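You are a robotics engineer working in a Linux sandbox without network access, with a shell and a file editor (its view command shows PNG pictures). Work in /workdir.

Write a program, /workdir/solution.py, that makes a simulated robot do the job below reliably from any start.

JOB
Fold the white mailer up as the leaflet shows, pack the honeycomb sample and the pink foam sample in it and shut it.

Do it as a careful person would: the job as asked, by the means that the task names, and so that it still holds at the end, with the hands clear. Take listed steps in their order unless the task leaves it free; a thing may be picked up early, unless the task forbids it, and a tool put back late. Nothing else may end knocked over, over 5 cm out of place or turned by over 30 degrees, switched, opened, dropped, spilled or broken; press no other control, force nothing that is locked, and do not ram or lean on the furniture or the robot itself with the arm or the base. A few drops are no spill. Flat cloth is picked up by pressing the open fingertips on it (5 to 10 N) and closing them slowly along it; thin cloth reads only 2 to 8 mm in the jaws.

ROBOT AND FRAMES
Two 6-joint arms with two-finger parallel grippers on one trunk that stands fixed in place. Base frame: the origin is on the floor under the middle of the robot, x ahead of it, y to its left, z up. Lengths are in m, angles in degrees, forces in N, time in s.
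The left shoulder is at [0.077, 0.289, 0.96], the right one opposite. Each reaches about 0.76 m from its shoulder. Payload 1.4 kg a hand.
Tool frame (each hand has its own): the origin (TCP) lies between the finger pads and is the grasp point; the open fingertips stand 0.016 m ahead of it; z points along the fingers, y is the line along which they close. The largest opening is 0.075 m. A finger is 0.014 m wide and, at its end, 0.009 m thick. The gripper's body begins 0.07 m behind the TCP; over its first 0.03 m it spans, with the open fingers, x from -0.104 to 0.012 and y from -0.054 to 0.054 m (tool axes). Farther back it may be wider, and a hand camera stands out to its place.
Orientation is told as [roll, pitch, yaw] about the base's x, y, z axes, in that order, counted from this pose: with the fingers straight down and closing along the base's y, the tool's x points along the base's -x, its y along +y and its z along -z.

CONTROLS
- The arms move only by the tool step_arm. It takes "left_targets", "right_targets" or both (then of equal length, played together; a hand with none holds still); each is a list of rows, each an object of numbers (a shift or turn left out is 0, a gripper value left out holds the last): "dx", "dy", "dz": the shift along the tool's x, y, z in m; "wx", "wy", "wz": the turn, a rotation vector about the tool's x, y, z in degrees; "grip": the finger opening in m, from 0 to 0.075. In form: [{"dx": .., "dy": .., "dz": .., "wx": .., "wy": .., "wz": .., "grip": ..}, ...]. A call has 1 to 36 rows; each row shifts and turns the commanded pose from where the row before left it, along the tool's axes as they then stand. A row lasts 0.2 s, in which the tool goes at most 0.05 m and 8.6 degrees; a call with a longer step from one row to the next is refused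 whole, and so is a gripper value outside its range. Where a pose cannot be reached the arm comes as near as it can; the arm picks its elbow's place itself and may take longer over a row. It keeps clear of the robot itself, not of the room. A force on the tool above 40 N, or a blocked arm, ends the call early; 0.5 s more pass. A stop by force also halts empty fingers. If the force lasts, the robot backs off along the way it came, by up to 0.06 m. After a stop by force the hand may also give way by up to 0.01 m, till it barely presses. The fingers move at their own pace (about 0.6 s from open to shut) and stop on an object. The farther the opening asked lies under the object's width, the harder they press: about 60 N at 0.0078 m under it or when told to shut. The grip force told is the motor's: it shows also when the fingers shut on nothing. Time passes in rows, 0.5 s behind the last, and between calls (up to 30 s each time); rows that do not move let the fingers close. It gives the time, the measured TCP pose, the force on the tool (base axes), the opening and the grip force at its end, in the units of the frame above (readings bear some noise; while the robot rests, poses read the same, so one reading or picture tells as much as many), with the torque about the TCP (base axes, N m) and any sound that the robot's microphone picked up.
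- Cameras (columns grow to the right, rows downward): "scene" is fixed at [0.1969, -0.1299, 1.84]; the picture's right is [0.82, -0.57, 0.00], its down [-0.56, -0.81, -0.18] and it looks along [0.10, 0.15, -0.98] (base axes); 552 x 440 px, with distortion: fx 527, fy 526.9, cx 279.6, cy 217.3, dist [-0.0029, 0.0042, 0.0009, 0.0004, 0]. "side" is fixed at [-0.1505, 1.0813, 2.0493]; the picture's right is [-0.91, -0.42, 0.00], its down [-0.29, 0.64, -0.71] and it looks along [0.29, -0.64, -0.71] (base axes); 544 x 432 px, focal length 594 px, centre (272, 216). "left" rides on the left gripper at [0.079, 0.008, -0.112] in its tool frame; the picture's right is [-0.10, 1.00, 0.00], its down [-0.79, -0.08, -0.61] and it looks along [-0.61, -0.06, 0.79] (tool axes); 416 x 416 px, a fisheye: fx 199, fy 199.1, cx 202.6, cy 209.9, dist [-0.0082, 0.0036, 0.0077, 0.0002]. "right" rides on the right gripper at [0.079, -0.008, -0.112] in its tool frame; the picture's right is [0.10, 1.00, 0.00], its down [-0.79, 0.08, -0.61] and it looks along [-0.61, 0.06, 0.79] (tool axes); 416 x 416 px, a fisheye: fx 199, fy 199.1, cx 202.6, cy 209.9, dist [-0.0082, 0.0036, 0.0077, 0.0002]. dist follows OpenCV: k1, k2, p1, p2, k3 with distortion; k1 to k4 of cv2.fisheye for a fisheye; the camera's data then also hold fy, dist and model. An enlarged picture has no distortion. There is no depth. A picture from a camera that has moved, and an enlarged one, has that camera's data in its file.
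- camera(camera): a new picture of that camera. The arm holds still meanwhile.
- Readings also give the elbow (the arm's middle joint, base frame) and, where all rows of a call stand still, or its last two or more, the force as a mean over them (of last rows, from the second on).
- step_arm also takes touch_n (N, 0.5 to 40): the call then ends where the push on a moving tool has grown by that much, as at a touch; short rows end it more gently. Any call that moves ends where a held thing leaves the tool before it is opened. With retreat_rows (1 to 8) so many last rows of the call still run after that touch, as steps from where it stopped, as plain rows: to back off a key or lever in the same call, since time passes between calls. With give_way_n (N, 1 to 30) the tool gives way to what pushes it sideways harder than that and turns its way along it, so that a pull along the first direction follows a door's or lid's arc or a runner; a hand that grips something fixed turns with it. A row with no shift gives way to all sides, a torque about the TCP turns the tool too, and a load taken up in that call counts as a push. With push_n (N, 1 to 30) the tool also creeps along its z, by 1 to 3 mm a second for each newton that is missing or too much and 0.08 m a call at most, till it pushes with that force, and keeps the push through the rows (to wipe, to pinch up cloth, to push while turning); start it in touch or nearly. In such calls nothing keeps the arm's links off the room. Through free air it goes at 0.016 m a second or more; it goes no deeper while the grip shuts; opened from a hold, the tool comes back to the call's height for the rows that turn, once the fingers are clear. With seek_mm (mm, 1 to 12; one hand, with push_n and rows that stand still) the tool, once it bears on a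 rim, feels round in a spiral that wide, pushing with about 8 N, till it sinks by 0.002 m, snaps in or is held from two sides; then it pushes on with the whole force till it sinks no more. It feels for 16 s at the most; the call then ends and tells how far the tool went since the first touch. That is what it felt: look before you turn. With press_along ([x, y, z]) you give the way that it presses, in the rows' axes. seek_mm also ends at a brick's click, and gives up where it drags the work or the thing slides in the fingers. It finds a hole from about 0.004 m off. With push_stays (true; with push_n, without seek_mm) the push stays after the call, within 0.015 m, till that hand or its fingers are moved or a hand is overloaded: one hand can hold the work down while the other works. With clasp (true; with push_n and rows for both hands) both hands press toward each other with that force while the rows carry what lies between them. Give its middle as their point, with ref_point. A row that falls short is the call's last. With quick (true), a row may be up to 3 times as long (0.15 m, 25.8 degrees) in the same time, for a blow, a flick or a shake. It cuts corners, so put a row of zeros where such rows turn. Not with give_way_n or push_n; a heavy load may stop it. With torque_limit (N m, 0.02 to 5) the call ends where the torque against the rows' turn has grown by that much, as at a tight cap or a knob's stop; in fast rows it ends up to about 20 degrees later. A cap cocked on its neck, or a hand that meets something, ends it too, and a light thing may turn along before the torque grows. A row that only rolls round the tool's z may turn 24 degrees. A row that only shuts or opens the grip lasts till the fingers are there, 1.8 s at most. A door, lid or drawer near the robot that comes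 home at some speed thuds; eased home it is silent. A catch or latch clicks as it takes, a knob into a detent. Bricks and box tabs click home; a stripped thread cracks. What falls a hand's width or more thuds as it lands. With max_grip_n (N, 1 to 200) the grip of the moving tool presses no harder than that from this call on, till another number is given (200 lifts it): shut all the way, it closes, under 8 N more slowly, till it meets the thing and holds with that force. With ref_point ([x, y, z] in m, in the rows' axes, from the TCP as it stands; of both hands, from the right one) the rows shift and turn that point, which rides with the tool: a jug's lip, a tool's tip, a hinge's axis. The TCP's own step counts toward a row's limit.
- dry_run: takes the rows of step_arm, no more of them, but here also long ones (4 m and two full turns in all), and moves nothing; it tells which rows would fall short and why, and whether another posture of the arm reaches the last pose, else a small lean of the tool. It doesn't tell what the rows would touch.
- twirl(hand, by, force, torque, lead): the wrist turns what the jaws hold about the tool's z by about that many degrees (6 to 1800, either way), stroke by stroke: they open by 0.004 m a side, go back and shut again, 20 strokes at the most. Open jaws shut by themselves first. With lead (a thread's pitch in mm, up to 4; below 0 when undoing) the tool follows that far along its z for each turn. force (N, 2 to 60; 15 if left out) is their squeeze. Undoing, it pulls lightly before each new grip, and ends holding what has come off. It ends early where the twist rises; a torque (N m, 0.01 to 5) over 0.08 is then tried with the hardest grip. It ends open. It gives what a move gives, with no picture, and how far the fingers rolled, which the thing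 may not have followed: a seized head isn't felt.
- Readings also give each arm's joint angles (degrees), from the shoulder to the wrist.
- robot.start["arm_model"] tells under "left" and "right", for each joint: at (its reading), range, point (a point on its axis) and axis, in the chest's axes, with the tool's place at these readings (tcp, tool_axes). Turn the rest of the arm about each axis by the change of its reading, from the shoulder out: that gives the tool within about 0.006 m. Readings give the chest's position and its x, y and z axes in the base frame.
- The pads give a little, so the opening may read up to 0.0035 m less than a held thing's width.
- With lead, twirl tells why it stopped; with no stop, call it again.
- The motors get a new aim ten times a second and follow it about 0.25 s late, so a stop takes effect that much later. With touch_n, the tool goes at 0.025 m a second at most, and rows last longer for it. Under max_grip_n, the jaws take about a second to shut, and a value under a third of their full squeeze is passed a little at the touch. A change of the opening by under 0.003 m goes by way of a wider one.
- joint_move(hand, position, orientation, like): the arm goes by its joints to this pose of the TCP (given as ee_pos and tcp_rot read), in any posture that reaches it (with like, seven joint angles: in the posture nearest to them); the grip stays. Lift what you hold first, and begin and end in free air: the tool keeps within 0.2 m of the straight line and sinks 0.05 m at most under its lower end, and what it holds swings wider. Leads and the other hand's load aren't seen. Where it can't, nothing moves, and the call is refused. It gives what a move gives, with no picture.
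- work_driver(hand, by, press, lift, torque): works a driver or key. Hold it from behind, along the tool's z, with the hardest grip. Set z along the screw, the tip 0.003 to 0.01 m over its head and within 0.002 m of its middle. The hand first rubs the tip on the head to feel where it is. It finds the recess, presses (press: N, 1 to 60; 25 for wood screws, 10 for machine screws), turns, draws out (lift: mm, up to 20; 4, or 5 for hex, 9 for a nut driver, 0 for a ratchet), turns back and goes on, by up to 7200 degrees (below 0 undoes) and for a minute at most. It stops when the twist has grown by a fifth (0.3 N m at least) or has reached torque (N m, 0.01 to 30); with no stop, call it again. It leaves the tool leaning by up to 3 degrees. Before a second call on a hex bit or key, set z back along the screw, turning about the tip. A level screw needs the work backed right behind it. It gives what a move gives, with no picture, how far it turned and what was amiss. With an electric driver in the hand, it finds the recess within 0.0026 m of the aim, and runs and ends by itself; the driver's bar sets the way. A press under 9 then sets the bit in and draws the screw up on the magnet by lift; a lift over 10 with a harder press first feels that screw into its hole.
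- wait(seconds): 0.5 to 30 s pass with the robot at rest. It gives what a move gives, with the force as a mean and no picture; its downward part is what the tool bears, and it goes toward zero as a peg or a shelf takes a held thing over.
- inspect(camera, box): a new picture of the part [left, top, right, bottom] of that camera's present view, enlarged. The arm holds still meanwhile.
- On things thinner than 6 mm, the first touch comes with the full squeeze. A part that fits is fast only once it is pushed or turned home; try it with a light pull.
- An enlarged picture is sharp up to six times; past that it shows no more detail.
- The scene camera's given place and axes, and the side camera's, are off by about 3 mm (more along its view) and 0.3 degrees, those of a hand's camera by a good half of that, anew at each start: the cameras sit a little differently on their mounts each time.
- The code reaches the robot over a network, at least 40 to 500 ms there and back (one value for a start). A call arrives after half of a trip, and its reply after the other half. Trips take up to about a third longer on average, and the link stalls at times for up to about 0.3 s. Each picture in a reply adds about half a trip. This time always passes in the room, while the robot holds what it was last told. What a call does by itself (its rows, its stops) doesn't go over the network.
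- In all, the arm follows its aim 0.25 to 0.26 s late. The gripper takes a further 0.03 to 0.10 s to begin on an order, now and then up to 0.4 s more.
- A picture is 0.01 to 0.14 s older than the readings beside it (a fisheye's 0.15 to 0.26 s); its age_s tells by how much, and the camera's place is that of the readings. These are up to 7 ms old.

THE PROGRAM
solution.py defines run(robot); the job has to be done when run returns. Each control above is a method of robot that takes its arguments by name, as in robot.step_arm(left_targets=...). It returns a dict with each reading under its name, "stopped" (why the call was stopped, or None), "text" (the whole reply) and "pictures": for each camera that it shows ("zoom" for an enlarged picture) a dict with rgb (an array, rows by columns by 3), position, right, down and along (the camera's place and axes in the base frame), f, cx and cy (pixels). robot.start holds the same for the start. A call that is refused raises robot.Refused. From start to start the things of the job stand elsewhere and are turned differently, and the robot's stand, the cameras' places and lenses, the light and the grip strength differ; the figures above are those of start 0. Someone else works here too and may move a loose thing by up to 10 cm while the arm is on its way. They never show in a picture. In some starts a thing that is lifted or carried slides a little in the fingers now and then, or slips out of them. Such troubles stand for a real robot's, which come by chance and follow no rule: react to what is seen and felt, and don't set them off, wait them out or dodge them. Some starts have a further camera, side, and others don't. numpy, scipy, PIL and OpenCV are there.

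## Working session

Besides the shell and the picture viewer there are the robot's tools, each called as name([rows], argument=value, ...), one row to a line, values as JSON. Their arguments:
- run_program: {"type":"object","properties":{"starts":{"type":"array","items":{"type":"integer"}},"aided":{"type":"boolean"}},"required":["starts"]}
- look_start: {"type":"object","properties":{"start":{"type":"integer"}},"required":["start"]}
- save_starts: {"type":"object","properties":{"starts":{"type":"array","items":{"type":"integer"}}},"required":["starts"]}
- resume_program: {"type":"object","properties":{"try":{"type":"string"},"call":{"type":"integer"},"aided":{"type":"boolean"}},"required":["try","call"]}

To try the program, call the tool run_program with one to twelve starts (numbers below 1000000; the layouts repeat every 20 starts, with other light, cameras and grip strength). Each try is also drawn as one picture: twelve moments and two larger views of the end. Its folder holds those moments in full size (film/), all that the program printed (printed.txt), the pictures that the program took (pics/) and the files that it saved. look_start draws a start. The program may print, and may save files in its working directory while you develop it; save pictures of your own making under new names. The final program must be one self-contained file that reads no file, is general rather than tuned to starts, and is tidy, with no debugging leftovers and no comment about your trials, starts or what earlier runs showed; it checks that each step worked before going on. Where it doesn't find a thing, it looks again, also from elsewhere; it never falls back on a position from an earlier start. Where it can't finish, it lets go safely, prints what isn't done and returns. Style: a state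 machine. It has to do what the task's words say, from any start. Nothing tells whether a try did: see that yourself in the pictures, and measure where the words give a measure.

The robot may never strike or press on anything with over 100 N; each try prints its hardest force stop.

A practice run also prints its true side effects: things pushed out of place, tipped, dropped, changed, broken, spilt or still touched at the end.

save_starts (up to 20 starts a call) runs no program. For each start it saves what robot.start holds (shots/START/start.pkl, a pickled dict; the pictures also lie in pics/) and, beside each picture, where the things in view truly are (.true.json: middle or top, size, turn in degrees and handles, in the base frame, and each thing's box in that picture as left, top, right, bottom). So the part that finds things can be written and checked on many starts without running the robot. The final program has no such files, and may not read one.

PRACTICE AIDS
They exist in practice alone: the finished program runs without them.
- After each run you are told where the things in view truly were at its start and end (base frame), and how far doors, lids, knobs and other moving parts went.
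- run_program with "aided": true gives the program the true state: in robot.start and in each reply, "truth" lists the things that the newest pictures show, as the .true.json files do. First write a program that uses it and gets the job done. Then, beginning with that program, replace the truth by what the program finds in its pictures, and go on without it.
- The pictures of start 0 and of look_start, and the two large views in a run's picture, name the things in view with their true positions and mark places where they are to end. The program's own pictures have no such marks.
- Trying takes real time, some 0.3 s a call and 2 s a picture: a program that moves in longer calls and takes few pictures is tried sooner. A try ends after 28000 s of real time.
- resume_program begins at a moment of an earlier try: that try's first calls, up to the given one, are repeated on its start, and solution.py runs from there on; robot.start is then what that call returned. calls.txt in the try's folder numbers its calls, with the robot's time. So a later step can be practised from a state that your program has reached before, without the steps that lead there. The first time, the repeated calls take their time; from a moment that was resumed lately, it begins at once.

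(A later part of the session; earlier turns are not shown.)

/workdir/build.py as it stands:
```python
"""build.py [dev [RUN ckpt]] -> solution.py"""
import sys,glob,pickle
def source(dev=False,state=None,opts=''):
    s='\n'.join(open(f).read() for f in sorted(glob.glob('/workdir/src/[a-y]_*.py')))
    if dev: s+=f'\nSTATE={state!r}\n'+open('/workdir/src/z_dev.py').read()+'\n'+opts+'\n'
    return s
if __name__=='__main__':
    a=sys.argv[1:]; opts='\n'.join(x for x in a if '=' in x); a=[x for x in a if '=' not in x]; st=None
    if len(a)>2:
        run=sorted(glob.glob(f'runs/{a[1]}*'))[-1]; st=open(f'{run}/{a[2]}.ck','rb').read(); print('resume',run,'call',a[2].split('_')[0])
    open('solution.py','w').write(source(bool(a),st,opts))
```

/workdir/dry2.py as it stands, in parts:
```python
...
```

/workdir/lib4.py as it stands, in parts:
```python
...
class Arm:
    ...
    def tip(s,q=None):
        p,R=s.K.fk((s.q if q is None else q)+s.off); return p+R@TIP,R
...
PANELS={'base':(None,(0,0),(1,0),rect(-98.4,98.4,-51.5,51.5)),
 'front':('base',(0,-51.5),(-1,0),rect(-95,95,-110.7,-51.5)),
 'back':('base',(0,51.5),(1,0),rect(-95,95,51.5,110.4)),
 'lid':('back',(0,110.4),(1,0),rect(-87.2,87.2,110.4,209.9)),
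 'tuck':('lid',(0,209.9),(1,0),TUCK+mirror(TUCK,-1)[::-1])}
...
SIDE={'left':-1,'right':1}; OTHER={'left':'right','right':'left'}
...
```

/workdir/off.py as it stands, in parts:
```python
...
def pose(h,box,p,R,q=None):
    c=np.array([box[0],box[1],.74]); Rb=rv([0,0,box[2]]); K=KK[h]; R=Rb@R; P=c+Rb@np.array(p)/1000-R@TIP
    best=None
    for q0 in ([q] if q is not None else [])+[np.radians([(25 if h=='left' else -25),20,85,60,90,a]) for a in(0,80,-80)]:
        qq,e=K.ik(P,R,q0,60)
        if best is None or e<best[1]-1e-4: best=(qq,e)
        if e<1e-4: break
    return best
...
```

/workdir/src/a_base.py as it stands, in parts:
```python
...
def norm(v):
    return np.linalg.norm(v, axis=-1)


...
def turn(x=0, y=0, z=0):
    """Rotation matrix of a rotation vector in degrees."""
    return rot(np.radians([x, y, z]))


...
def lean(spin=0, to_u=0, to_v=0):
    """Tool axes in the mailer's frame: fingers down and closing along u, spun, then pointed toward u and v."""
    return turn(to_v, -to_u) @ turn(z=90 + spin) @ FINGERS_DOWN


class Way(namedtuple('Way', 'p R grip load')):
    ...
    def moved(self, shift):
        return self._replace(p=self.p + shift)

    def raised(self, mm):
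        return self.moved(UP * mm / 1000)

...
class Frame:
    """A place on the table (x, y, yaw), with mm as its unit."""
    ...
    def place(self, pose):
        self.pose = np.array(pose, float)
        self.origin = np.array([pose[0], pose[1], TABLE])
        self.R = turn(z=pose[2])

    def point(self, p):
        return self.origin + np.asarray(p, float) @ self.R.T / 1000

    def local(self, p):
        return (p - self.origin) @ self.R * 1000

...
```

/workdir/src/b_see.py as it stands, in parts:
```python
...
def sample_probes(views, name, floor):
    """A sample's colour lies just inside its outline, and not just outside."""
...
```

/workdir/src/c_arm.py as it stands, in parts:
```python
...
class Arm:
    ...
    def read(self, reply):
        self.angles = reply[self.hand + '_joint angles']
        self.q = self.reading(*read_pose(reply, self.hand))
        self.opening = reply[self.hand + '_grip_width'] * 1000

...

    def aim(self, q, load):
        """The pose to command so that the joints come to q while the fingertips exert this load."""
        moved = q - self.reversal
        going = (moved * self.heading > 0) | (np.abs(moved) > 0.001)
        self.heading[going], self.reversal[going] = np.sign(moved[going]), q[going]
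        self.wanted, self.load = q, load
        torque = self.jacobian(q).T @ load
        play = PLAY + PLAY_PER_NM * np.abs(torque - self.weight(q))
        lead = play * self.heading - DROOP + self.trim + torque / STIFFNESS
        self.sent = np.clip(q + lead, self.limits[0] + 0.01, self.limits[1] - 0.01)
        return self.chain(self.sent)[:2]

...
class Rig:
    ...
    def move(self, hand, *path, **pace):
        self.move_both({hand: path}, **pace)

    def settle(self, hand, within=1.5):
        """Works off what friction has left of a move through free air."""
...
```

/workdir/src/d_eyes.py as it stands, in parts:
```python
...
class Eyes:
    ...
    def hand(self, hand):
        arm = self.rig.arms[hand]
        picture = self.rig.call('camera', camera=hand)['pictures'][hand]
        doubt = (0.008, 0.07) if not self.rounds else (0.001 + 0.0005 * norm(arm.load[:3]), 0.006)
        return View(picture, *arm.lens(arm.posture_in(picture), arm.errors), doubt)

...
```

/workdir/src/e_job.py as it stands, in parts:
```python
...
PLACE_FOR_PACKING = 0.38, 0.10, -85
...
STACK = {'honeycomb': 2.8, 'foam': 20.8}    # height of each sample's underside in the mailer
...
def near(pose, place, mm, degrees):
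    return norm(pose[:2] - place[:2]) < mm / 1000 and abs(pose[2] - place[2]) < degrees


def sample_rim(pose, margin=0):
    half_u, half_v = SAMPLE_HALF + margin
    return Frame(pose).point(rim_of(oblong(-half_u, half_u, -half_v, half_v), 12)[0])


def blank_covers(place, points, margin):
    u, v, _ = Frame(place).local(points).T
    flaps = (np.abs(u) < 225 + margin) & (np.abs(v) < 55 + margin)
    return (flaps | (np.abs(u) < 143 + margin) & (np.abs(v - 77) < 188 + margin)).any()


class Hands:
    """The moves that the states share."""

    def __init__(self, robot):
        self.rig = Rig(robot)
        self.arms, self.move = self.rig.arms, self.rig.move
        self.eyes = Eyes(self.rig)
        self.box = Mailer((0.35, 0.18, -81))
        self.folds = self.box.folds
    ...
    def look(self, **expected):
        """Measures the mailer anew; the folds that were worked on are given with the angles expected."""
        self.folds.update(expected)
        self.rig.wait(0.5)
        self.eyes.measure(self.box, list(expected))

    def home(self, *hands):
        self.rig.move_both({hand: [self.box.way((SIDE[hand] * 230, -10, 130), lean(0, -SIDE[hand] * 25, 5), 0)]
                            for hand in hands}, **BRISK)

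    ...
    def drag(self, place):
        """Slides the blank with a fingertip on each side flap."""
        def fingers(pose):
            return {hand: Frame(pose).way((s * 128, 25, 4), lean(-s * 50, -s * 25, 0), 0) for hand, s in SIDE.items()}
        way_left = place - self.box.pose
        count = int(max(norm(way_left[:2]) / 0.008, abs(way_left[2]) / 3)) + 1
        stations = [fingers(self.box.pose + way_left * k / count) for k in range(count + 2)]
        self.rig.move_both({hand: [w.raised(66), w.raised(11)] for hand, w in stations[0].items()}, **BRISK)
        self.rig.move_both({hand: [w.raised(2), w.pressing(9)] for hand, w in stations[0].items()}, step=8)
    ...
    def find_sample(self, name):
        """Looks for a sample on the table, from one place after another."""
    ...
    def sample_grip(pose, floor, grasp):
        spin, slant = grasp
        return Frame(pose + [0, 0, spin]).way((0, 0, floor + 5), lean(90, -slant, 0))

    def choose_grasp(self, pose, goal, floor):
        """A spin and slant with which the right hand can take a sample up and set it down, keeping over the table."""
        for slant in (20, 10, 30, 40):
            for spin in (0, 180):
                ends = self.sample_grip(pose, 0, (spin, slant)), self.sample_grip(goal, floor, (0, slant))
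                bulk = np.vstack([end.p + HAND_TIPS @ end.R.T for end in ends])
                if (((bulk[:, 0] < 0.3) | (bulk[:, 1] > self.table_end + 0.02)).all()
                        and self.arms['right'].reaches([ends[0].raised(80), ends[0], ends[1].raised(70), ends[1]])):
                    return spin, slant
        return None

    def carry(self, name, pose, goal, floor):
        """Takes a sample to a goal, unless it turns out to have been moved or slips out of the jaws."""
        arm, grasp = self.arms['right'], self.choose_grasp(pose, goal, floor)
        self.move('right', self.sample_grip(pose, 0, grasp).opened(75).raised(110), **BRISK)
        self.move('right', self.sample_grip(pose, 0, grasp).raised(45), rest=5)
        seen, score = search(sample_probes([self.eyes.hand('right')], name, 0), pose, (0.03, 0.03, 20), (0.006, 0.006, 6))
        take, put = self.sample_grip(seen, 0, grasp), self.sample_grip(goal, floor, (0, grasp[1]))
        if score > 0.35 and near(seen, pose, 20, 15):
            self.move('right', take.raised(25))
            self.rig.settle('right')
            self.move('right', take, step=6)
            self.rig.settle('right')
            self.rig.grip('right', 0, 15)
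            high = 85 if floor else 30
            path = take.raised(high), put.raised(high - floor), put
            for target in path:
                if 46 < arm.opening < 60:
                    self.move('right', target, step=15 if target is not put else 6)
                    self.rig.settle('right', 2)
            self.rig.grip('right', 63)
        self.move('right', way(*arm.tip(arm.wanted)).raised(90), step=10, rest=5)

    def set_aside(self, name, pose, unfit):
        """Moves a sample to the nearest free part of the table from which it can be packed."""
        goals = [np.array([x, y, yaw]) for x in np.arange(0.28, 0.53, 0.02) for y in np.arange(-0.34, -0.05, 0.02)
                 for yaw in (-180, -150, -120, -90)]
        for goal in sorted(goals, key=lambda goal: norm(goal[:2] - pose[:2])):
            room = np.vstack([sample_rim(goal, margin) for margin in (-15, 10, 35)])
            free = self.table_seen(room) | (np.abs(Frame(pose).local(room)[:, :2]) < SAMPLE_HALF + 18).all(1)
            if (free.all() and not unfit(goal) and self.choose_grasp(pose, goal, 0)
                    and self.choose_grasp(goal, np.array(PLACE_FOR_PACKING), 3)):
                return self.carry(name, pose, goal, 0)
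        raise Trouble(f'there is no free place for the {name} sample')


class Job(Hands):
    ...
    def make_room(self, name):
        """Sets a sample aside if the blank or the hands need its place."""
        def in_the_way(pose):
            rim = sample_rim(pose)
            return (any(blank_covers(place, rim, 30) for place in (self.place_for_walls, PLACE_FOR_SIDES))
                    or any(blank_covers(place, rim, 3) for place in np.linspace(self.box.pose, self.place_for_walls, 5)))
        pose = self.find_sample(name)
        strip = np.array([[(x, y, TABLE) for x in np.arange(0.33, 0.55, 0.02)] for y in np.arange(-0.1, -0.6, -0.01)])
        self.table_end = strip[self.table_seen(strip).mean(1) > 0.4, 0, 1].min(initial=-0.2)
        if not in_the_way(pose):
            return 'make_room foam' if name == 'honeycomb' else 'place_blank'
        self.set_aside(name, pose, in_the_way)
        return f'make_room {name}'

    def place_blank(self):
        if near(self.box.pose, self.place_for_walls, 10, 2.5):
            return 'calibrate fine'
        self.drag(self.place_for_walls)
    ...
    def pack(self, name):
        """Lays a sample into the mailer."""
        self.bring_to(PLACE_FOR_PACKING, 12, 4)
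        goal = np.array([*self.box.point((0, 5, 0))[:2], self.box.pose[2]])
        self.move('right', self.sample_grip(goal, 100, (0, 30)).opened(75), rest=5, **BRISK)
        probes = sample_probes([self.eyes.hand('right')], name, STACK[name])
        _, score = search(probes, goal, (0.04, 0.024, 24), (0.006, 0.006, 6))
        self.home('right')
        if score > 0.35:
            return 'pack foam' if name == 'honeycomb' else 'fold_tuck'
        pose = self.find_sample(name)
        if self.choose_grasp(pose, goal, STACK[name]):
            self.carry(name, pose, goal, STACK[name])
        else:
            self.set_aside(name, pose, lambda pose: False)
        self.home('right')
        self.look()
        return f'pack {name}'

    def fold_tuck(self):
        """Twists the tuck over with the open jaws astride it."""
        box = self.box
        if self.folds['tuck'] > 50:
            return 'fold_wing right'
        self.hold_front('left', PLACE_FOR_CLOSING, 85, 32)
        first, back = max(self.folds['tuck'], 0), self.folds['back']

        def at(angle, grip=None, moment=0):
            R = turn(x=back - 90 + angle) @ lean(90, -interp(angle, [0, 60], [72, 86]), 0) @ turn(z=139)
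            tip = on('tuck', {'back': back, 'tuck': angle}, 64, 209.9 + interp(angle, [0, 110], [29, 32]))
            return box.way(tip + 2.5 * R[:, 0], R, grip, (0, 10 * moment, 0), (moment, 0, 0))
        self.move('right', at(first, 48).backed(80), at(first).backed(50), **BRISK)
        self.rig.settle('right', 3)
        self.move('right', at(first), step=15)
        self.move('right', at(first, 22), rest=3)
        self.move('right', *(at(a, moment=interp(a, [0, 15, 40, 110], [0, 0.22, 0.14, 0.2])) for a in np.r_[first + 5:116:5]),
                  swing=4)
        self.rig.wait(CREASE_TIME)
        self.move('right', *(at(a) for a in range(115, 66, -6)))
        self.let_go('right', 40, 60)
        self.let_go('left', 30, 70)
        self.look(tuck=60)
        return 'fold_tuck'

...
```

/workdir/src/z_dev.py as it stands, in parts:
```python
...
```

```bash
            return box.way(tip, R, grip, upright @ [s * force[0], -force[1], 0])
        sweep = {0: (35, -10, 64, (0, 0.5), 4), 14: (35, 2, 64, (0, 2), 4), 30: (35, 13, 64, (0, 2.5), 4),
                 48: (32, 23, 64, (-0.5, 2.2), 4), 65: (24, 31, 64, (-1, 1.2), 3), 85: (12, 35, 64, (-1.5, 0.5), 2),
                 100: (0, 35, 64, (-2, 0)), 115: (-12, 32, 64, (-2, -0.7)), 125: (-18, 28, 42, (-2, -0.5)),
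                 145: (-28, 24, 36, (-1.5, 0))}
        self.move(hand, at(85, 0, 64), at(85, -35, 64, spin=4), at(35, -35, 64, spin=4), **BRISK)
        self.rig.settle(hand)
        self.rig.follow(hand, lambda angle: at(*sweep[angle]), sweep, 6, 4)
        self.move(hand, at(-28, 13, 14, (-1, 0)), step=3)
        self.rig.wait(CREASE_TIME)
        self.move(hand, *(at(out, 28, 32) for out in (-26, -6, 14, 40)), step=4)
        self.move(hand, at(70, 28, 32), **BRISK)
        self.home(hand)
        self.let_go(OTHER[hand], 30, 70)
        self.look(**{wing: 93}, tuck=self.folds['tuck'])
        return f'fold_wing {hand}'

    def shut_lid(self):
        """With a finger behind the mailer as a stop, steers the tuck in behind the front wall and presses the lid home."""
        box = self.box
        if self.folds['lid'] > 84:
            return None
        self.bring_to(PLACE_FOR_CLOSING)

        def stop(z, gap=0):
            return box.way((45, 63 + gap, z + 5), lean(0, -50, -3), 0)

        def steer(station, gap=0):
            lid, tuck, *moments = station
            folds = {'back': interp(lid, [0, 12], [85, 91]), 'lid': lid, 'tuck': tuck}
            touch, slant = on('tuck', folds, 45, 238.9, -HALF_CARD), interp(lid, [0, 25, 50], [12, 14, 28])
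            levers = [(on('tuck', folds | {name: folds[name] + 1}, 45, 238.9, -HALF_CARD) - touch)[1:] / np.radians(1000)
                      for name in ('lid', 'tuck')]
            tip = touch - gap * inward('tuck', folds) + turn(x=slant)[:, 1] * interp(lid, [0, 15], [24, 20])
            return box.way(tip, lean(-90, 8, slant), 40, np.r_[0, np.linalg.solve(levers, moments)])

        def press(lid, grip, push=0):
            tip = on('lid', {'back': 91, 'lid': lid}, 45, 180, -HALF_CARD) - turn(x=18)[:, 1] * grip / 2
            return box.way(tip, lean(-90, 8, 18), grip).pressing(push)
        behind = box.way((160, 85, 70), lean(0, -45, 5), 0)
        self.move('right', behind, stop(20, 14), stop(8, 14), **BRISK)
        self.rig.settle('right')
        self.move('right', stop(5), step=5)
        self.rig.settle('right')
        self.move('right', stop(0).pressing(3), stop(0).pressing(10), step=4)
        self.look()
        self.move('left', box.way((-170, 0, 215), lean(-60, 20, 15)), steer(CLOSING[0], 35), steer(CLOSING[0], 10), **BRISK)
        self.rig.settle('left')
        self.rig.follow('left', steer, CLOSING, 8, 6)
        for station in ((71, 40, 3), (75, 60, 3), (82, 60, 4), (88, 60, 5), (91, 60, 8), (92, 60, 12)):
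            self.move('left', press(*station), step=4)
        self.move('left', press(92, 44, 12), press(92, 32, 12), rest=4)
        self.rig.wait(CREASE_TIME)
        self.move('left', press(92, 50, 12), rest=3)
        self.move('left', press(90, 50).raised(2), press(90, 50).raised(60), step=5)
        self.move('right', stop(0).pressing(3), stop(4, 5), stop(20, 14), behind)
        self.home(*HANDS)
        self.look(lid=90, tuck=90, back=90, front=88)
        return 'shut_lid'

    def back_off(self):
        """Lets go of whatever is held and takes both hands clear."""
        self.rig.restart()
        for hand, arm in self.arms.items():
            self.rig.grip(hand, min(arm.opening + 25, 75) if arm.opening > 1 else 0)
        for hand, arm in self.arms.items():
            self.move(hand, way(*arm.tip()).raised(3).backed(70), step=10)
        self.home(*HANDS)


def run(robot):
    job, state, visits = Job(robot), 'survey', Counter()
    while state and visits[state] < 5:
        visits[state] += 1
        name, *arguments = state.split()
        try:
            state = getattr(job, name)(*arguments)
        except Trouble as trouble:
            print(f'{state}: {trouble}')
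            job.back_off()
            job.look()
    print(f'Not done: {state} and what follows.' if state else 'The mailer is folded, packed and shut.')
E
cat > src/z_dev.py <<'E'
# ================= DEV ONLY =================
import pickle,sys,traceback,time
np.set_printoptions(precision=1,suppress=True,linewidth=200)
TXT=open('log.txt','w'); USE_TRUTH=True; STOP=None; START=None; ERRSTOP=True; PICS=True; SEE=False
def say(*a): print(*a,file=TXT,flush=True)
D=dict(n=0,T={},t=0,gauge=None,looks=0); JOB=None
def short(k):
    w=k.replace('white mailer ','').split()
    if w[0] in SIDE: return w[0]+'_'+('_'.join(w[1:]) if w[-1]=='ear' else w[-1] if w[-1] in('top','wing') else w[1])
    return w[0]
def tiny(k): return ''.join(x[0] for x in k.split('_')).upper() if '_' in k else k[:2]
def tfolds(): return {short(k):t['now'] for k,t in D['T'].items() if 'now' in t}|{'base':D['T']['white mailer']['tilt']}
def tpose(raw=False):
    m=D['T']['white mailer']; x0=np.r_[m['centre'][:2],m['yaw']]; A=tfolds(); O=[(on('base',A,0,0)[:2]/1000,m['centre'][:2])]
    for k,t in D['fresh'].items():
        n=short(k)
        if 'pivot' in t and n.split('_')[-1] not in('ear','wing'): O.append((on(n,A,*PANELS[n].pivot)[:2]/1000,t['pivot'][:2]))
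    x=least_squares(lambda x:np.r_[np.concatenate([turn(z=x[2])[:2,:2]@p+x[:2]-q for p,q in O]),(x[2]-x0[2])*.001],x0).x
    return x if raw else gauged(x)
def gauged(x):
    if D['gauge'] is None: return x
    a,b=D['gauge']; return np.r_[b[:2]+turn(z=b[2]-a[2])[:2,:2]@(x-a)[:2],x[2]+b[2]-a[2]]
def take(r):
    if r.get('truth'):
        D['fresh']={t['name']:t for t in r['truth']}; D['T'].update(D['fresh'])
    D['t']=r.get('time',D['t'])
_call=Rig.call
def call(s,control,**k):
    r=_call(s,control,**k); D['n']+=1; take(r); D['last']=r
    t=[l for l in r['text'].split('\n') if not l.startswith(('left_','right_','chest','time','left joints','right joints','stops so far'))]
    if t and control not in('camera','inspect','joint_move','wait'): say('   !',D['n'],str(t)[:150])
    return r
Rig.call=call
def fstr(F): return ' '.join(f'{tiny(k)}={a:.0f}' for k,a in F.items() if abs(a)>1.5)
def st(tag,*hands):
    b=JOB.box; out=[]
    for h in hands:
        a=JOB.arms[h]; p,R=a.tip(); pw,Rw=a.tip(a.wanted)
        out.append(f'{h[0]}{b.local(p).round().astype(int)} e{((p-pw)@b.R*1000).round().astype(int)} r{np.degrees(norm(rotvec(R@Rw.T))):.0f} f{norm(a.load[:3]):.0f} g{a.opening:.1f}/{D["last"].get(h+"_gripper_force",0):.0f}')
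    if D['T']: x=tpose(); out+=[fstr(tfolds()),f'| {b.local(np.r_[x[:2],TABLE])[:2]} {x[2]-b.pose[2]:.1f}']
    say(D['n'],tag,*[' '.join(o.split()).replace('[ ','[') for o in out])
def where():
    f=sys._getframe(2)
    while f.f_code.co_name in('move','move_both','mb'): f=f.f_back
    return f.f_code.co_name[:12]
_mb=Rig.move_both
def mb(s,paths,**k):
    try: _mb(s,paths,**k)
    finally: st(where(),*paths)
Rig.move_both=mb
_wait=Rig.wait
def wait(s,t):
    _wait(s,t)
    if t>2: st('waited')
Rig.wait=wait
_cal=Eyes.calibrate
def cal(s,blank,sg):
    p=blank.pose.copy(); t0=time.process_time(); ok=_cal(s,blank,sg); say('cal',ok,len(sg),(blank.pose-p)*[1e3,1e3,1],f'{time.process_time()-t0:.0f}s',*[np.degrees(a.errors[:6]) for a in s.rig.arms.values()])
    if ok and D['T']: D['gauge']=tpose(True),blank.pose.copy()
    return ok
Eyes.calibrate=cal
_fit=fit
def fit(v,m,d,**k):
    r=_fit(v,m,d,**k)
    if not d.any(): say('   fit',round(r[1][0]))
    return r
_search=search
def search(*a):
    p,sc=_search(*a); tr=[(k[:4],(gauged(np.r_[t['centre'][:2],t['yaw']])-p)*[1e3,1e3,1],t['centre'][2],t['tilt']) for k,t in D['T'].items() if k.endswith('sample')]
    say('   search',p.round(3).tolist(),round(sc,2),*(min(tr,key=lambda t:norm(t[1][:2])) if tr else ())); return p,sc
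_measure=Eyes.measure
def measure(s,box,unsure):
    D['looks']+=1; prior=box.pose.copy(),dict(box.folds); seen=[]
    if USE_TRUTH and not SEE:
        if PICS: seen=[s.hand(h) for h in HANDS]+[s.overhead(box.point((0,40,50)))]
    else:
        h,o=s.hand,s.overhead
        s.hand=lambda *a:keep(seen,h(*a)); s.overhead=lambda *a:keep(seen,o(*a))
        try: _measure(s,box,unsure)
        finally: del s.hand,s.overhead
        say('  SAW',(box.pose*[1e3,1e3,1]),fstr(box.folds))
    tr=(tpose(),tfolds(),[short(k) for k in D['fresh']]) if D['T'] else None
    if tr and (SEE or not USE_TRUTH): say('  ERR',(box.pose-tr[0])*[1e3,1e3,1],fstr({k:(box.folds[k]-a)*(abs(box.folds[k]-a)>3) for k,a in tr[1].items()}))
    pickle.dump(dict(state=D['state'],where=sys._getframe(2).f_code.co_name,prior=prior,unsure=unsure,truth=tr,grips=[a.opening for a in s.rig.arms.values()],tips=[a.tip() for a in s.rig.arms.values()],
        views=[(v.picture|{'rgb':cv2.imencode('.png',v.picture['rgb'])[1]},*getattr(v,'first',(v.lens,v.axes)),v.doubt[::3]) for v in seen]),open(f'look{D["n"]:04d}.pkl','wb'))
    if USE_TRUTH: box.place(tr[0]); box.folds.update(tr[1])
    say(D['n'],'LOOK',(box.pose*[1e3,1e3,1]),fstr(box.folds))
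def keep(L,v): v.first=v.lens,v.axes; L.append(v); return v
Eyes.measure=measure
def pack_state(state,visits):
    j=JOB; return pickle.dumps(dict(state=state,visits=visits,D={k:v for k,v in D.items() if k!='last'},arms={h:a.__dict__ for h,a in j.arms.items()},clicks=j.rig.clicks,box=(j.box.pose,j.folds),
        eyes={k:v for k,v in j.eyes.__dict__.items() if k!='rig'}|{'scene':j.eyes.scene|{'rgb':np.zeros(j.eyes.scene['rgb'].shape[:2]+(0,),np.uint8)}},job={k:v for k,v in j.__dict__.items() if k not in('rig','arms','move','eyes','box','folds','views')}))
def unpack_state(robot):
    d=pickle.loads(STATE); j=Job.__new__(Job); j.__dict__.update(d['job']); j.rig=Rig.__new__(Rig); j.rig.robot=robot; j.rig.clicks=d['clicks']; j.arms=j.rig.arms={}
    for h in HANDS: a=j.arms[h]=Arm.__new__(Arm); a.__dict__.update(d['arms'][h])
    j.move=j.rig.move; j.eyes=Eyes.__new__(Eyes); j.eyes.__dict__.update(d['eyes'],rig=j.rig); j.eyes.scene['rgb']=np.zeros(j.eyes.scene['rgb'].shape[:2]+(3,),np.uint8); j.box=Mailer(*d['box']); j.folds=j.box.folds; D.update(d['D'])
    return j,d['state'],d['visits']
def run(robot):
    global JOB
    if STATE: JOB,state,visits=unpack_state(robot); state=START or state
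    else: JOB,state,visits=Job(robot),'survey',Counter()
    job=JOB; take(robot.start); D['last']=robot.start; n=-1
    try:
        while state and visits[state]<5 and not(STOP and state.startswith(STOP)):
            visits[state]+=1; name,*arguments=state.split(); D['state']=state
            if D['n']!=n:
                open(f'{D["n"]}_{state.replace(" ","_")}.ck','wb').write(pack_state(state,visits))
                if state!='survey': job.rig.resend()
            n=D['n']; say('=====',D['n'],state,f't={D["t"]:.0f}')
            try: state=getattr(job,name)(*arguments)
            except Trouble as trouble:
                say('TROUBLE',trouble); print(D['n'],state,trouble)
                if ERRSTOP: break
                job.back_off(); job.look()
        if state: open(f'{D["n"]}_end.ck','wb').write(pack_state(state,visits))
    except Exception: say(traceback.format_exc()); print(traceback.format_exc()[-600:])
    print('END',state,{k:v for k,v in visits.items() if v>2})
E
cat > dry2.py <<'E'
"""offline kinematic run of the job: dry2.py START [first-state]"""
import build,pickle,json,glob,sys,geo,os
exec(build.source())
np.set_printoptions(precision=1,suppress=True,linewidth=200)
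i=int(sys.argv[1]); T={}
for f in glob.glob(f'shots/{i}/pics/*.true.json'):
    for x in json.load(open(f))['things']: T[x['name']]=x
tr=lambda n:np.r_[T[n]['centre'][:2],T[n]['yaw']]
SM={'honeycomb':tr('honeycomb sample'),'foam':tr('pink foam sample')}
class R_:
    start=pickle.load(open(f'shots/{i}/start.pkl','rb')); Refused=KeyError
class K:
    def __init__(s,a): s.a=a
    def fk(s,q,full):
        p,R,pts,axs=s.a.chain(q); return p,R,np.vstack([np.cross(axs,p-pts).T,axs.T]),pts
G={'PANELS':{k:(0,0,0,p.outline) for k,p in PANELS.items()},'frame':panel_frame}
Rig.call=lambda s,*a,**k:None
_solve=Arm.solve; MISS=[0]
def solve(s,*a):
    q,m=_solve(s,*a)
    if sys._getframe(1).f_code.co_name=='move_both': MISS[0]=max(MISS[0],m)
    return q,m
Arm.solve=solve
_aim=Arm.aim
def aim(s,q,l): p=_aim(s,q,l); return p+(q,s.sent)
Arm.aim=aim
def send(s,plan,rest):
    worst={}; bt=(999,); qs={h:[] for h in plan[0]}
    for n,row in enumerate(plan):
        for h,(p,g) in row.items():
            a=s.arms[h]; a.q=p[2]; qs[h].append(np.degrees(a.q))
            if g is not None: a.opening=max(g,2.8)
        if n%2 and n<len(plan)-1: continue
        parts={h:geo.armpts(K(a),a.q,a.opening/1000) for h,a in s.arms.items()}
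        for h,(p,g) in row.items():
            a=s.arms[h]; C={('CMD'+k,'slab'):np.maximum(P[:,0]-.169,P[:,2]-.845).min()*1000 for k,P in geo.armpts(K(a),p[3],a.opening/1000).items()}
            C.update(geo.clear(G,parts[h],job.box.origin,job.box.R,job.folds))
            for (k,pn),d in C.items():
                if k in('f','shank') and pn!='slab' and (a.load.any() or not os.environ.get('F')): continue
                if d<(0 if k in('f','shank') else 7): key=f'{h[0]}.{k}/{pn}'; worst[key]=min(worst.get(key,(99,)),(round(d),n))
        bt=min(bt,geo.between(parts['left'],parts['right'])+(n,))
    lim=any(np.abs(np.array(q)[:,3]).max()>82 or np.abs(np.array(q)[:,5]).max()>110 or np.abs(np.array(q)[:,4]-90).max()>82 or np.array(q)[:,2].min()<25 or np.array(q)[:,2].max()>170 for q in qs.values())
    f=sys._getframe(1)
    while f.f_code.co_name in('move','move_both'): f=f.f_back
    if worst or lim or bt[0]<35 or MISS[0]>1e-3: print(' ',f.f_code.co_name,f.f_lineno,f'/{len(plan)}',{h[0]:' '.join(f'{a:.0f}..{b:.0f}' for a,b in zip(np.min(q,0)[2:],np.max(q,0)[2:])) for h,q in qs.items()} if lim else '',' '.join(f'{k}={d}@{n}' for k,(d,n) in worst.items()),bt if bt[0]<35 else '',f'MISS {MISS[0]*1e3:.0f}' if MISS[0]>1e-3 else '')
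    MISS[0]=0
Rig.send=send; Rig.settle=lambda *a:None
def grip(s,h,mm,n=200): s.arms[h].opening=mm or 54
Rig.grip=grip
Eyes.hand=Eyes.overhead=lambda *a:None; Eyes.sight=lambda *a:1; Eyes.calibrate=lambda *a:True; Eyes.align_scene=Eyes.measure=lambda *a:None
mailer_probes=lambda *a:'box'; sample_probes=lambda v,n,f:(n,f)
def search(p,c,*a):
    if p=='box': return tr('white mailer'),1
    return SM[p[0]],1*(not p[1] or norm(SM[p[0]][:2]-c[:2])<.02)
def table_seen(s,P):
    ok=(P[...,1]>tr('white mailer')[1]-.55)&(P[...,0]>.2)
    for p in SM.values(): ok&=~(np.abs(Frame(p).local(P)[...,:2])<SAMPLE_HALF+5).all(-1)
    return ok
Hands.table_seen=table_seen
_carry=Hands.carry
def carry(s,n,p,g,f): print('   carry',n,p*[1e3,1e3,1],g*[1e3,1e3,1],s.choose_grasp(p,g,f)); _carry(s,n,p,g,f); SM[n]=g
Hands.carry=carry
Hands.meet_edge=lambda s,h,spot,*a:(s.move(h,spot.raised(50),spot),spot.p)[1]
job=Job(R_()); state='survey'; last=None
while state and not(len(sys.argv)>2 and state.startswith(sys.argv[2])):
    if state!=last and len(sys.argv)<3: print(state)
    last=state; name,*a=state.split(); state=getattr(job,name)(*a)
E
time python dry2.py 19 2>&1 | cut -c1-230
```

```text
survey
  survey 1049 /2 {'r': '96..100 83..83 90..90 -34..-31'}   
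calibrate rough
make_room honeycomb
make_room foam
place_blank
calibrate fine
lift_back
tip_blank
  tip_blank 1128 /14  l.body/tuck=-1@12 l.body/lid=1@12 l.body/left_wing=1@12  
  tip_blank 1130 /12  l.body/tuck=0@0  
fold_front
  fold_front 1156 /6  l.body/front=3@5 l.cam/front=4@5  
  fold_front 1157 /10  l.body/front=4@0  
  fold_front 1159 /12  l.body/front=3@10 l.cam/front=0@11  
  let_go 915 /2  l.body/front=3@0 l.cam/front=0@0  
fold_back
fold_ears left
  fold_ears 1209 /15  l.body/left_wing=7@14  
fold_ears right
  fold_ears 1209 /15  r.body/right_wing=6@14  
fold_side left
fold_side right
pack honeycomb
  pack 1263 /12  r.body/tuck=-1@8  
  home 826 /12  r.body/tuck=-1@2  
   carry honeycomb [ 420. -144.   72.] [385.  100.4 -85. ] (180, 20)
  carry 1024 /17  r.body/tuck=-1@8  
  carry 1024 /14  r.body/tuck=6@2 r.body/lid=2@13 r.wrist/tuck=-1@12  
  carry 1027 /9  r.body/lid=0@0 r.body/tuck=4@0 r.wrist/tuck=-1@0  
  home 826 /12  r.body/tuck=-1@2  
  pack 1263 /12  r.body/tuck=-1@8  
  home 826 /12  r.body/tuck=-1@2  
pack foam
  pack 1263 /12  r.body/tuck=-1@8  
  home 826 /12  r.body/tuck=-1@2  
   carry foam [605. -82.  38.] [385.  100.4 -85. ] (180, 30)
  carry 1024 /20  r.body/tuck=-1@10 r.body/lid=2@18  
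  carry 1024 /11  r.body/lid=3@8 r.body/tuck=6@0 r.wrist/tuck=-1@10  
  carry 1027 /9  r.body/lid=1@0 r.body/tuck=4@0 r.wrist/tuck=0@0  
  home 826 /12  r.body/tuck=3@2  
  pack 1263 /12  r.body/tuck=-1@8  
  home 826 /12  r.body/tuck=-1@2  
fold_tuck
fold_wing right
  follow 678 /3  r.body/right_wing=5@2  
  fold_wing 1323 /1  r.body/right_wing=5@0  
  fold_wing 1325 /19  r.body/right_wing=5@0  
fold_wing left
  fold_wing 1320 /17 {'l': '59..96 62..82 36..64 -12..75'}   
shut_lid
  shut_lid 1357 /3  r.body/lid=-1@2 r.body/right_wing=0@2  
  shut_lid 1359 /5  r.body/lid=-1@0 r.body/right_wing=0@0  
  shut_lid 1370 /12  r.body/lid=-1@0 r.body/right_wing=0@0  
real	1m21.985s
user	1m21.230s
sys	0m0.314s
```

```bash
cd /workdir && python - <<'E'
s=open('src/e_job.py').read()
def rep(a,b):
    global s
    assert s.count(a)==1,(s.count(a),a); s=s.replace(a,b)
rep('''        spin, slant = grasp
        return Frame(pose + [0, 0, spin]).way((0, 0, floor + 5), lean(90, -slant, 0))
''','''        """In the mailer, the hand leans a little away from the lid."""
        spin, slant = grasp
        away = 6 if floor else 0
        return Frame(pose + [0, 0, spin]).way((0, 0, floor + 5 + away / 3), turn(x=away) @ lean(90, -slant, 0))
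''')
rep("for slant in (20, 10, 30, 40):","for slant in (30, 20, 40, 10):")
rep('''            high = 85 if floor else 30
            path = take.raised(high), put.raised(high - floor), put
            for target in path:
                if 46 < arm.opening < 60:
                    self.move('right', target, step=15 if target is not put else 6)
                    self.rig.settle('right', 2)
            self.rig.grip('right', 63)
        self.move('right', way(*arm.tip(arm.wanted)).raised(90), step=10, rest=5)
''','''            for target in (take.raised(85 if floor else 30), *route, put):
                if 46 < arm.opening < 60:
                    self.move('right', target, step=6 if target is put else 15)
                    self.rig.settle('right', 2)
            self.rig.grip('right', 63)
        self.move('right', way(*arm.tip(arm.wanted)).raised(90 - floor), step=10, rest=5)
''')
rep('''        if score > 0.35 and near(seen, pose, 20, 15):
''','''        route = [put.moved(Frame(goal).R @ shift) for shift in ([0.15, -0.03, 0.085 - floor / 1000],
                                                                [0, -0.008, 0.08 - floor / 1000])] if floor else [put.raised(30)]
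        if score > 0.35 and near(seen, pose, 20, 15):
''')
a=s.index("        self.move('right', self.sample_grip(goal, 100"); b=s.index("    def fold_tuck")
s=s[:a]+'''        pose = self.find_sample(name)
        if not self.choose_grasp(pose, goal, STACK[name]):
            self.set_aside(name, pose, lambda pose: False)
            return f'pack {name}'
        self.carry(name, pose, goal, STACK[name])
        _, score = search(sample_probes([self.eyes.hand('right')], name, STACK[name]), goal, (0.024, 0.04, 24), (0.006, 0.006, 6))
        self.home('right')
        self.look()
        return f'pack {name}' if score < 0.35 else 'pack foam' if name == 'honeycomb' else 'fold_tuck'

'''+s[b:]
rep("(45, 63 + gap, z + 5)","(50, 63 + gap, z + 5)")
open('src/e_job.py','w').write(s)
s=open('dry2.py').read()
rep("    if state!=last and","    if os.environ.get('SKIP') and state in('lift_back','calibrate fine'): state='pack honeycomb'; job.box.place(PLACE_FOR_PACKING); job.folds.update({k:90 for k in PANELS if '_' in k and 'wing' not in k},front=85,back=87); job.home(*HANDS)\n    if state!=last and")
open('dry2.py','w').write(s)
E
(for i in 5 2 10 7; do echo "## $i"; SKIP=1 python dry2.py $i fold_tuck; done > /tmp/d1 2>&1 &
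for i in 12 9 16 14; do echo "## $i"; SKIP=1 python dry2.py $i fold_tuck; done > /tmp/d2 2>&1; wait); sleep 20; cat /tmp/d1 /tmp/d2 | cut -c1-200
```

```text
## 5
   carry honeycomb [ 328. -190.   29.] [385.  100.4 -85. ] (180, 30)
  carry 1026 /13  r.wrist/tuck=0@12  
  carry 1029 /9  r.wrist/tuck=4@0  
  home 826 /12  r.body/tuck=1@2  
   carry foam [ 491. -204.   88.] [385.  100.4 -85. ] (180, 30)
  carry 1026 /10  r.wrist/tuck=5@9  
  home 826 /12  r.body/tuck=1@2  
## 2
  drag 843 /13 {'l': '102..108 20..61 67..69 -16..77', 'r': '15..102 67..88 65..88 27..42'}   MISS 39
  drag 844 /6 {'l': '107..107 18..19 67..67 77..77', 'r': '2..2 86..88 65..65 42..43'}   MISS 21
  drag 845 /208 {'l': '107..112 18..33 65..67 38..77', 'r': '2..11 79..88 65..67 42..75'} r.body/table=-154@166 r.cam/table=-66@196 r.cam/front=-1@30 r.cam/right_front_ear=0@10 r.wrist/table=-107@10 r
  drag 848 /24 {'l': '109..110 33..42 65..65 38..38', 'r': '2..2 88..88 67..67 74..75'} r.body/table=-154@0 r.cam/table=-66@0 r.cam/front=1@0 r.wrist/table=-107@0 r.wrist/base=-1@0 r.wrist/right_outer
  home 826 /11 {'l': '104..109 43..60 65..66 -25..32', 'r': '2..2 88..88 68..73 19..70'} r.body/table=-154@0 r.cam/table=-66@0 r.cam/right_front_ear=4@0 r.cam/right_outer=1@0 r.cam/right_top=5@0 r.wri
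  home 826 /11 {'l': '104..109 54..60 64..65 -24..-14', 'r': '2..2 88..88 66..69 11..18'} r.body/table=-153@10 r.cam/table=-63@4 r.wrist/table=-107@0 r.fore/table=-2@0  MISS 323
  find_sample 980 /13 {'r': '2..2 88..88 68..88 12..26'} r.body/table=-158@0 r.cam/table=-71@12 r.wrist/table=-107@0 r.fore/table=-2@0  MISS 418
Traceback (most recent call last):
  File "/workdir/dry2.py", line 68, in <module>
    last=state; name,*a=state.split(); state=getattr(job,name)(*a)
                                             ~~~~~~~~~~~~~~~~~^^^^
  File "<string>", line 1267, in pack
  File "<string>", line 1041, in set_aside
Trouble: there is no free place for the honeycomb sample
## 10
   carry foam [319. -73.  -7.] [ 300. -120. -180.] (180, 10)
  drag 843 /17 {'l': '109..127 28..62 66..70 -25..34', 'r': '27..101 66..82 65..88 30..62'}   MISS 74
  drag 844 /18 {'l': '127..127 26..28 66..66 34..34', 'r': '2..2 77..82 65..65 62..62'}   MISS 70
  drag 845 /96 {'l': '120..127 26..29 66..66 34..36', 'r': '2..2 76..88 65..67 62..77'} r.body/table=-154@18 r.cam/table=-68@88 r.wrist/table=-107@18 r.fore/table=-2@18  MISS 261
  drag 848 /24 {'l': '119..120 29..39 66..66 36..36', 'r': '2..2 88..88 67..67 77..77'} r.body/table=-154@0 r.cam/table=-68@0 r.wrist/table=-107@0 r.fore/table=-2@0  MISS 146
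  home 826 /11 {'l': '112..118 41..60 65..66 -29..30', 'r': '2..2 88..88 69..73 22..73'} r.body/table=-154@0 r.cam/table=-68@0 r.cam/right_outer=3@2 r.wrist/table=-107@0 r.fore/table=-2@0 r.cam/right_
  home 826 /11 {'l': '109..112 54..59 64..65 -28..-14', 'r': '2..2 88..88 67..70 11..21'} r.body/table=-153@10 r.cam/table=-63@2 r.wrist/table=-107@0 r.fore/table=-2@0  MISS 324
  find_sample 980 /13 {'r': '2..2 88..88 68..88 12..26'} r.body/table=-158@0 r.cam/table=-71@12 r.wrist/table=-107@0 r.fore/table=-2@0  MISS 418
Traceback (most recent call last):
  File "/workdir/dry2.py", line 68, in <module>
    last=state; name,*a=state.split(); state=getattr(job,name)(*a)
                                             ~~~~~~~~~~~~~~~~~^^^^
  File "<string>", line 1267, in pack
  File "<string>", line 1041, in set_aside
Trouble: there is no free place for the honeycomb sample
## 7
   carry honeycomb [ 289. -193.  -43.] [385.  100.4 -85. ] (180, 20)
  carry 1026 /13  r.wrist/tuck=0@12  
  carry 1029 /9  r.wrist/tuck=3@0  
  home 826 /12  r.body/tuck=-1@2  
   carry foam [ 453. -149.  153.] [385.  100.4 -85. ] (0, 30)
  carry 1026 /10  r.wrist/tuck=5@9  
  home 826 /12  r.body/tuck=1@2  
## 12
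   carry foam [ 492.  -73. -169.] [ 500. -100. -180.] (0, 30)
  drag 843 /12 {'l': '62..101 63..76 70..71 -22..11', 'r': '105..117 1..68 79..87 36..118'}   MISS 15
  drag 844 /5 {'l': '65..65 67..67 70..70 11..11', 'r': '117..117 -1..0 82..82 118..118'}   MISS 15
  drag 845 /14 {'l': '65..113 32..67 65..70 11..38', 'r': '77..117 -1..34 67..82 76..118'}   MISS 15
   carry honeycomb [ 368. -232. -121.] [385.  100.4 -85. ] (0, 30)
  carry 1026 /13  r.wrist/tuck=0@12  
  carry 1029 /9  r.wrist/tuck=4@0  
  home 826 /12  r.body/tuck=1@2  
   carry foam [ 500. -100. -180.] [385.  100.4 -85. ] (0, 30)
  carry 1026 /10  r.wrist/tuck=5@9  
  home 826 /12  r.body/tuck=1@2  
## 9
   carry honeycomb [ 294. -115.   53.] [ 300. -120. -180.] (180, 10)
   carry foam [484.  35. 161.] [ 520.  -60. -120.] (0, 30)
   carry honeycomb [ 300. -120. -180.] [385.  100.4 -85. ] (0, 10)
  carry 1026 /13  r.wrist/tuck=1@10  
  carry 1029 /9  r.wrist/tuck=2@0  
  home 826 /12  r.body/tuck=-1@2  
   carry foam [ 520.  -60. -120.] [385.  100.4 -85. ] (0, 30)
  carry 1026 /10  r.wrist/tuck=5@9  
  home 826 /12  r.body/tuck=1@2  
## 16
   carry honeycomb [455. -13. 161.] [ 360. -120. -180.] (0, 30)
  drag 843 /13 {'l': '54..98 64..79 69..71 -21..13', 'r': '94..104 14..69 77..88 34..112'}   
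  drag 844 /5 {'l': '57..57 70..71 69..69 13..13', 'r': '96..96 12..13 77..77 112..112'}   
  drag 845 /11 {'l': '57..110 33..70 65..69 13..38', 'r': '73..96 12..36 67..77 75..112'}   
   carry honeycomb [ 360. -120. -180.] [385.  100.4 -85. ] (0, 30)
  carry 1026 /13  r.wrist/tuck=0@12  
  carry 1029 /9  r.wrist/tuck=4@0  
  home 826 /12  r.body/tuck=1@2  
   carry foam [ 483. -175.   93.] [385.  100.4 -85. ] (0, 20)
  carry 1026 /36 {'r': '69..142 27..80 71..108 -62..118'}   MISS 606
  carry 1026 /10  r.wrist/tuck=6@9  
  home 826 /12  r.body/tuck=-1@2  
## 14
   carry foam [ 561. -263.   45.] [ 520. -340. -120.] (180, 30)
  drag 843 /14 {'l': '11..100 60..88 66..71 -19..31', 'r': '106..129 2..69 72..88 31..97'}   MISS 11
  drag 844 /5 {'l': '12..14 85..87 66..66 31..31', 'r': '129..129 -1..1 72..72 97..97'}   
  drag 845 /177 {'l': '2..14 85..88 65..66 31..37', 'r': '73..129 -1..36 67..72 75..97'} l.body/table=-147@2 l.cam/table=-59@2 l.cam/front=0@2 l.cam/left_front_ear=-1@12 l.wrist/table=-88@2 l.wrist/le
  drag 848 /15 {'l': '2..2 88..88 65..65 37..38', 'r': '71..73 36..44 67..67 75..75'} l.body/table=-145@0 l.cam/table=-58@0 l.wrist/table=-88@0 l.fore/table=-2@0  MISS 95
  home 826 /11 {'l': '2..2 88..88 66..69 -23..33', 'r': '72..86 44..48 67..68 18..70'} l.body/table=-154@6 l.cam/table=-75@10 l.cam/left_back_ear=0@0 l.cam/left_outer=0@0 l.cam/left_top=4@2 l.cam/left
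  home 826 /11 {'l': '2..2 88..88 64..66 -23..-16', 'r': '87..100 46..47 66..67 12..18'} l.body/table=-153@8 l.cam/table=-75@0 l.wrist/table=-88@0 l.fore/table=-2@0  MISS 322
   carry honeycomb [ 448. -252.   76.] [385.  100.4 -85. ] (180, 30)
  carry 1026 /13  r.wrist/tuck=0@12  
  carry 1029 /9  r.wrist/tuck=4@0  
  home 826 /12  r.body/tuck=1@2  
   carry foam [ 520. -340. -120.] [385.  100.4 -85. ] (0, 30)
  carry 1026 /10  r.wrist/tuck=5@9  
  home 826 /12  r.body/tuck=1@2  
```

```bash
cd /workdir && cat > rep.py <<'E'
class F:
    def __init__(s,f): s.f=f; s.s=open(f).read()
    def __call__(s,a,b):
        assert s.s.count(a)==1,(s.s.count(a),a); s.s=s.s.replace(a,b); open(s.f,'w').write(s.s)
    def span(s,a,b,new):
        assert s.s.count(a)==1,(s.s.count(a),a); i=s.s.index(a); j=s.s.index(b,i) if b else len(s.s); s.s=s.s[:i]+new+s.s[j:]; open(s.f,'w').write(s.s)
A,B,C,D,E,Z=[F('/workdir/src/'+n+'.py') for n in('a_base','b_see','c_arm','d_eyes','e_job','z_dev')]
E
python - <<'EOF'
from rep import *
E.span('def blank_covers','class Hands','''def blank_covers(place, points, margin):
    spots = Frame(place).local(points)[:, :2]
    return any(((spots > np.min(panel.outline, 0) - margin) & (spots < np.max(panel.outline, 0) + margin)).all(1).any()
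               for panel in PANELS.values())


''')
C('''    def aim(self, q, load):''','''    def bearing(self, p):
        """Direction in degrees and distance from the arm's foot to a point."""
        x, y = (p - self.points[0])[:2]
        return np.degrees(np.arctan2(y, x)), np.hypot(x, y)

    def aim(self, q, load):''')
E('''        def fingers(pose):
            return {hand: Frame(pose).way((s * 128, 25, 4), lean(-s * 50, -s * 25, 0), 0) for hand, s in SIDE.items()}
        way_left = place - self.box.pose
        count = int(max(norm(way_left[:2]) / 0.008, abs(way_left[2]) / 3)) + 1
        stations = [fingers(self.box.pose + way_left * k / count) for k in range(count + 2)]
''','''        def finger(hand, pose):
            tip = Frame(pose).point((SIDE[hand] * 135, interp(self.box.pose[0], [0.25, 0.45], [40, -15]), 4))
            direction, distance = self.arms[hand].bearing(tip)
            return way(tip, turn(z=direction) @ turn(y=-interp(distance, [0.3, 0.58], [0, 35])) @ FINGERS_DOWN, 0)
        way_left = place - self.box.pose
        count = int(max(norm(way_left[:2]) / 0.008, abs(way_left[2]) / 3)) + 1
        stations = [{hand: finger(hand, self.box.pose + way_left * k / count) for hand in HANDS} for k in range(count + 2)]
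''')
E.span('''        take, put = self.sample_grip(seen''','    def set_aside','''        if score < 0.35 or not near(seen, pose, 20, 15):
            return
        take, put = self.sample_grip(seen, 0, grasp), self.sample_grip(goal, floor, (0, grasp[1]))
        above = self.sample_grip(np.r_[Frame(goal).point((0, -14, 0))[:2], goal[2]], 75, (0, grasp[1])) if floor else put.raised(35)
        beside = Frame(goal).point((180, -40, 0)) if floor else (take.p + put.p) / 2
        between = self.sample_grip(np.r_[beside[:2], arm.bearing(beside)[0] - 180], 0, (0, grasp[1])).raised(85 if floor else 35)
        self.move('right', take.raised(25))
        self.rig.settle('right')
        self.move('right', take, step=6)
        self.rig.settle('right')
        self.rig.grip('right', 0, 15)
        for target in (take.raised(35), between, above, put):
            if 46 < arm.opening < 60:
                self.move('right', target, step=6 if target is put else 15)
                self.rig.settle('right', 2)
        self.rig.grip('right', 63)
        held = way(*arm.tip(arm.wanted))
        self.move('right', above if norm(held.p - put.p) < 0.001 else held.raised(35), step=10, rest=5)

''')
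E('''        self.home('right')
        self.look()
        return f'pack {name}' if''','''        if near(self.arms['right'].tip()[0] * [1, 1, 0], goal * [1, 1, 0], 100, 1):
            self.move('right', self.box.way((170, -40, 110), lean(70, -30, 5)), **BRISK)
        self.home('right')
        self.look()
        return f'pack {name}' if''')
E('''        def in_the_way(pose):
            rim = sample_rim(pose)
''','''        def in_the_way(pose, margin=0):
            rim = sample_rim(pose, margin)
''')
E("self.set_aside(name, pose, in_the_way)","self.set_aside(name, pose, lambda goal: in_the_way(goal, 10))")
EOF
(for i in 5 2 10 7; do echo "## $i"; SKIP=1 python dry2.py $i fold_tuck; done > /tmp/d1 2>&1 &
for i in 12 9 16 14; do echo "## $i"; SKIP=1 python dry2.py $i fold_tuck; done > /tmp/d2 2>&1; wait); sleep 10; cat /tmp/d1 /tmp/d2 | cut -c1-160
```

```text
## 5
   carry honeycomb [ 328. -190.   29.] [385.  100.4 -85. ] (180, 30)
  carry 1035 /13  r.wrist/tuck=0@12  
  carry 1039 /8  r.wrist/tuck=2@0  
   carry foam [ 491. -204.   88.] [385.  100.4 -85. ] (180, 30)
  carry 1035 /10  r.wrist/tuck=5@9  
## 2
   carry honeycomb [ 426. -273.  -38.] [385.  100.4 -85. ] (180, 30)
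  carry 1035 /13  r.wrist/tuck=0@12  
  carry 1039 /8  r.wrist/tuck=2@0  
   carry foam [ 578. -295. -157.] [385.  100.4 -85. ] (0, 30)
  carry 1035 /10  r.wrist/tuck=5@9  
## 10
   carry foam [319. -73.  -7.] [ 300. -120. -180.] (180, 10)
   carry honeycomb [ 454. -172.   14.] [385.  100.4 -85. ] (180, 30)
  carry 1035 /13  r.wrist/tuck=0@12  
  carry 1039 /8  r.wrist/tuck=2@0  
   carry foam [ 300. -120. -180.] [385.  100.4 -85. ] (0, 10)
  carry 1035 /13  r.body/tuck=0@4  
  carry 1035 /10  r.wrist/tuck=4@9  
## 7
   carry honeycomb [ 289. -193.  -43.] [385.  100.4 -85. ] (180, 20)
  carry 1035 /13  r.wrist/tuck=0@12  
  carry 1039 /8  r.wrist/tuck=1@0  
   carry foam [ 453. -149.  153.] [385.  100.4 -85. ] (0, 30)
  carry 1035 /10  r.wrist/tuck=5@9  
## 12
   carry foam [ 492.  -73. -169.] [ 500. -100. -150.] (0, 30)
   carry honeycomb [ 368. -232. -121.] [385.  100.4 -85. ] (0, 30)
  carry 1035 /13  r.wrist/tuck=0@12  
  carry 1039 /8  r.wrist/tuck=2@0  
   carry foam [ 500. -100. -150.] [385.  100.4 -85. ] (0, 30)
  carry 1035 /10  r.wrist/tuck=5@9  
## 9
   carry honeycomb [ 294. -115.   53.] [ 300. -120. -180.] (180, 10)
   carry foam [484.  35. 161.] [ 520.  -60. -120.] (0, 30)
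   carry honeycomb [ 300. -120. -180.] [385.  100.4 -85. ] (0, 10)
  carry 1035 /13  r.body/tuck=0@4  
  carry 1035 /13  r.wrist/tuck=0@10  
  carry 1039 /8  r.wrist/tuck=0@0  
   carry foam [ 520.  -60. -120.] [385.  100.4 -85. ] (0, 30)
  carry 1035 /10  r.wrist/tuck=5@9  
## 16
   carry honeycomb [455. -13. 161.] [ 360. -120. -180.] (0, 30)
   carry honeycomb [ 360. -120. -180.] [385.  100.4 -85. ] (0, 30)
  carry 1035 /13  r.wrist/tuck=0@12  
  carry 1039 /8  r.wrist/tuck=2@0  
   carry foam [ 483. -175.   93.] [385.  100.4 -85. ] (0, 20)
  carry 1035 /25  r.cam/right_wing=5@0  
  carry 1035 /10  r.wrist/tuck=6@9  
## 14
   carry honeycomb [ 448. -252.   76.] [385.  100.4 -85. ] (180, 30)
  carry 1035 /13  r.wrist/tuck=0@12  
  carry 1039 /8  r.wrist/tuck=2@0  
   carry foam [ 561. -263.   45.] [385.  100.4 -85. ] (180, 30)
  carry 1035 /10  r.wrist/tuck=5@9  
```

```bash
cd /workdir
python build.py dev
```

```text
(no output)
```

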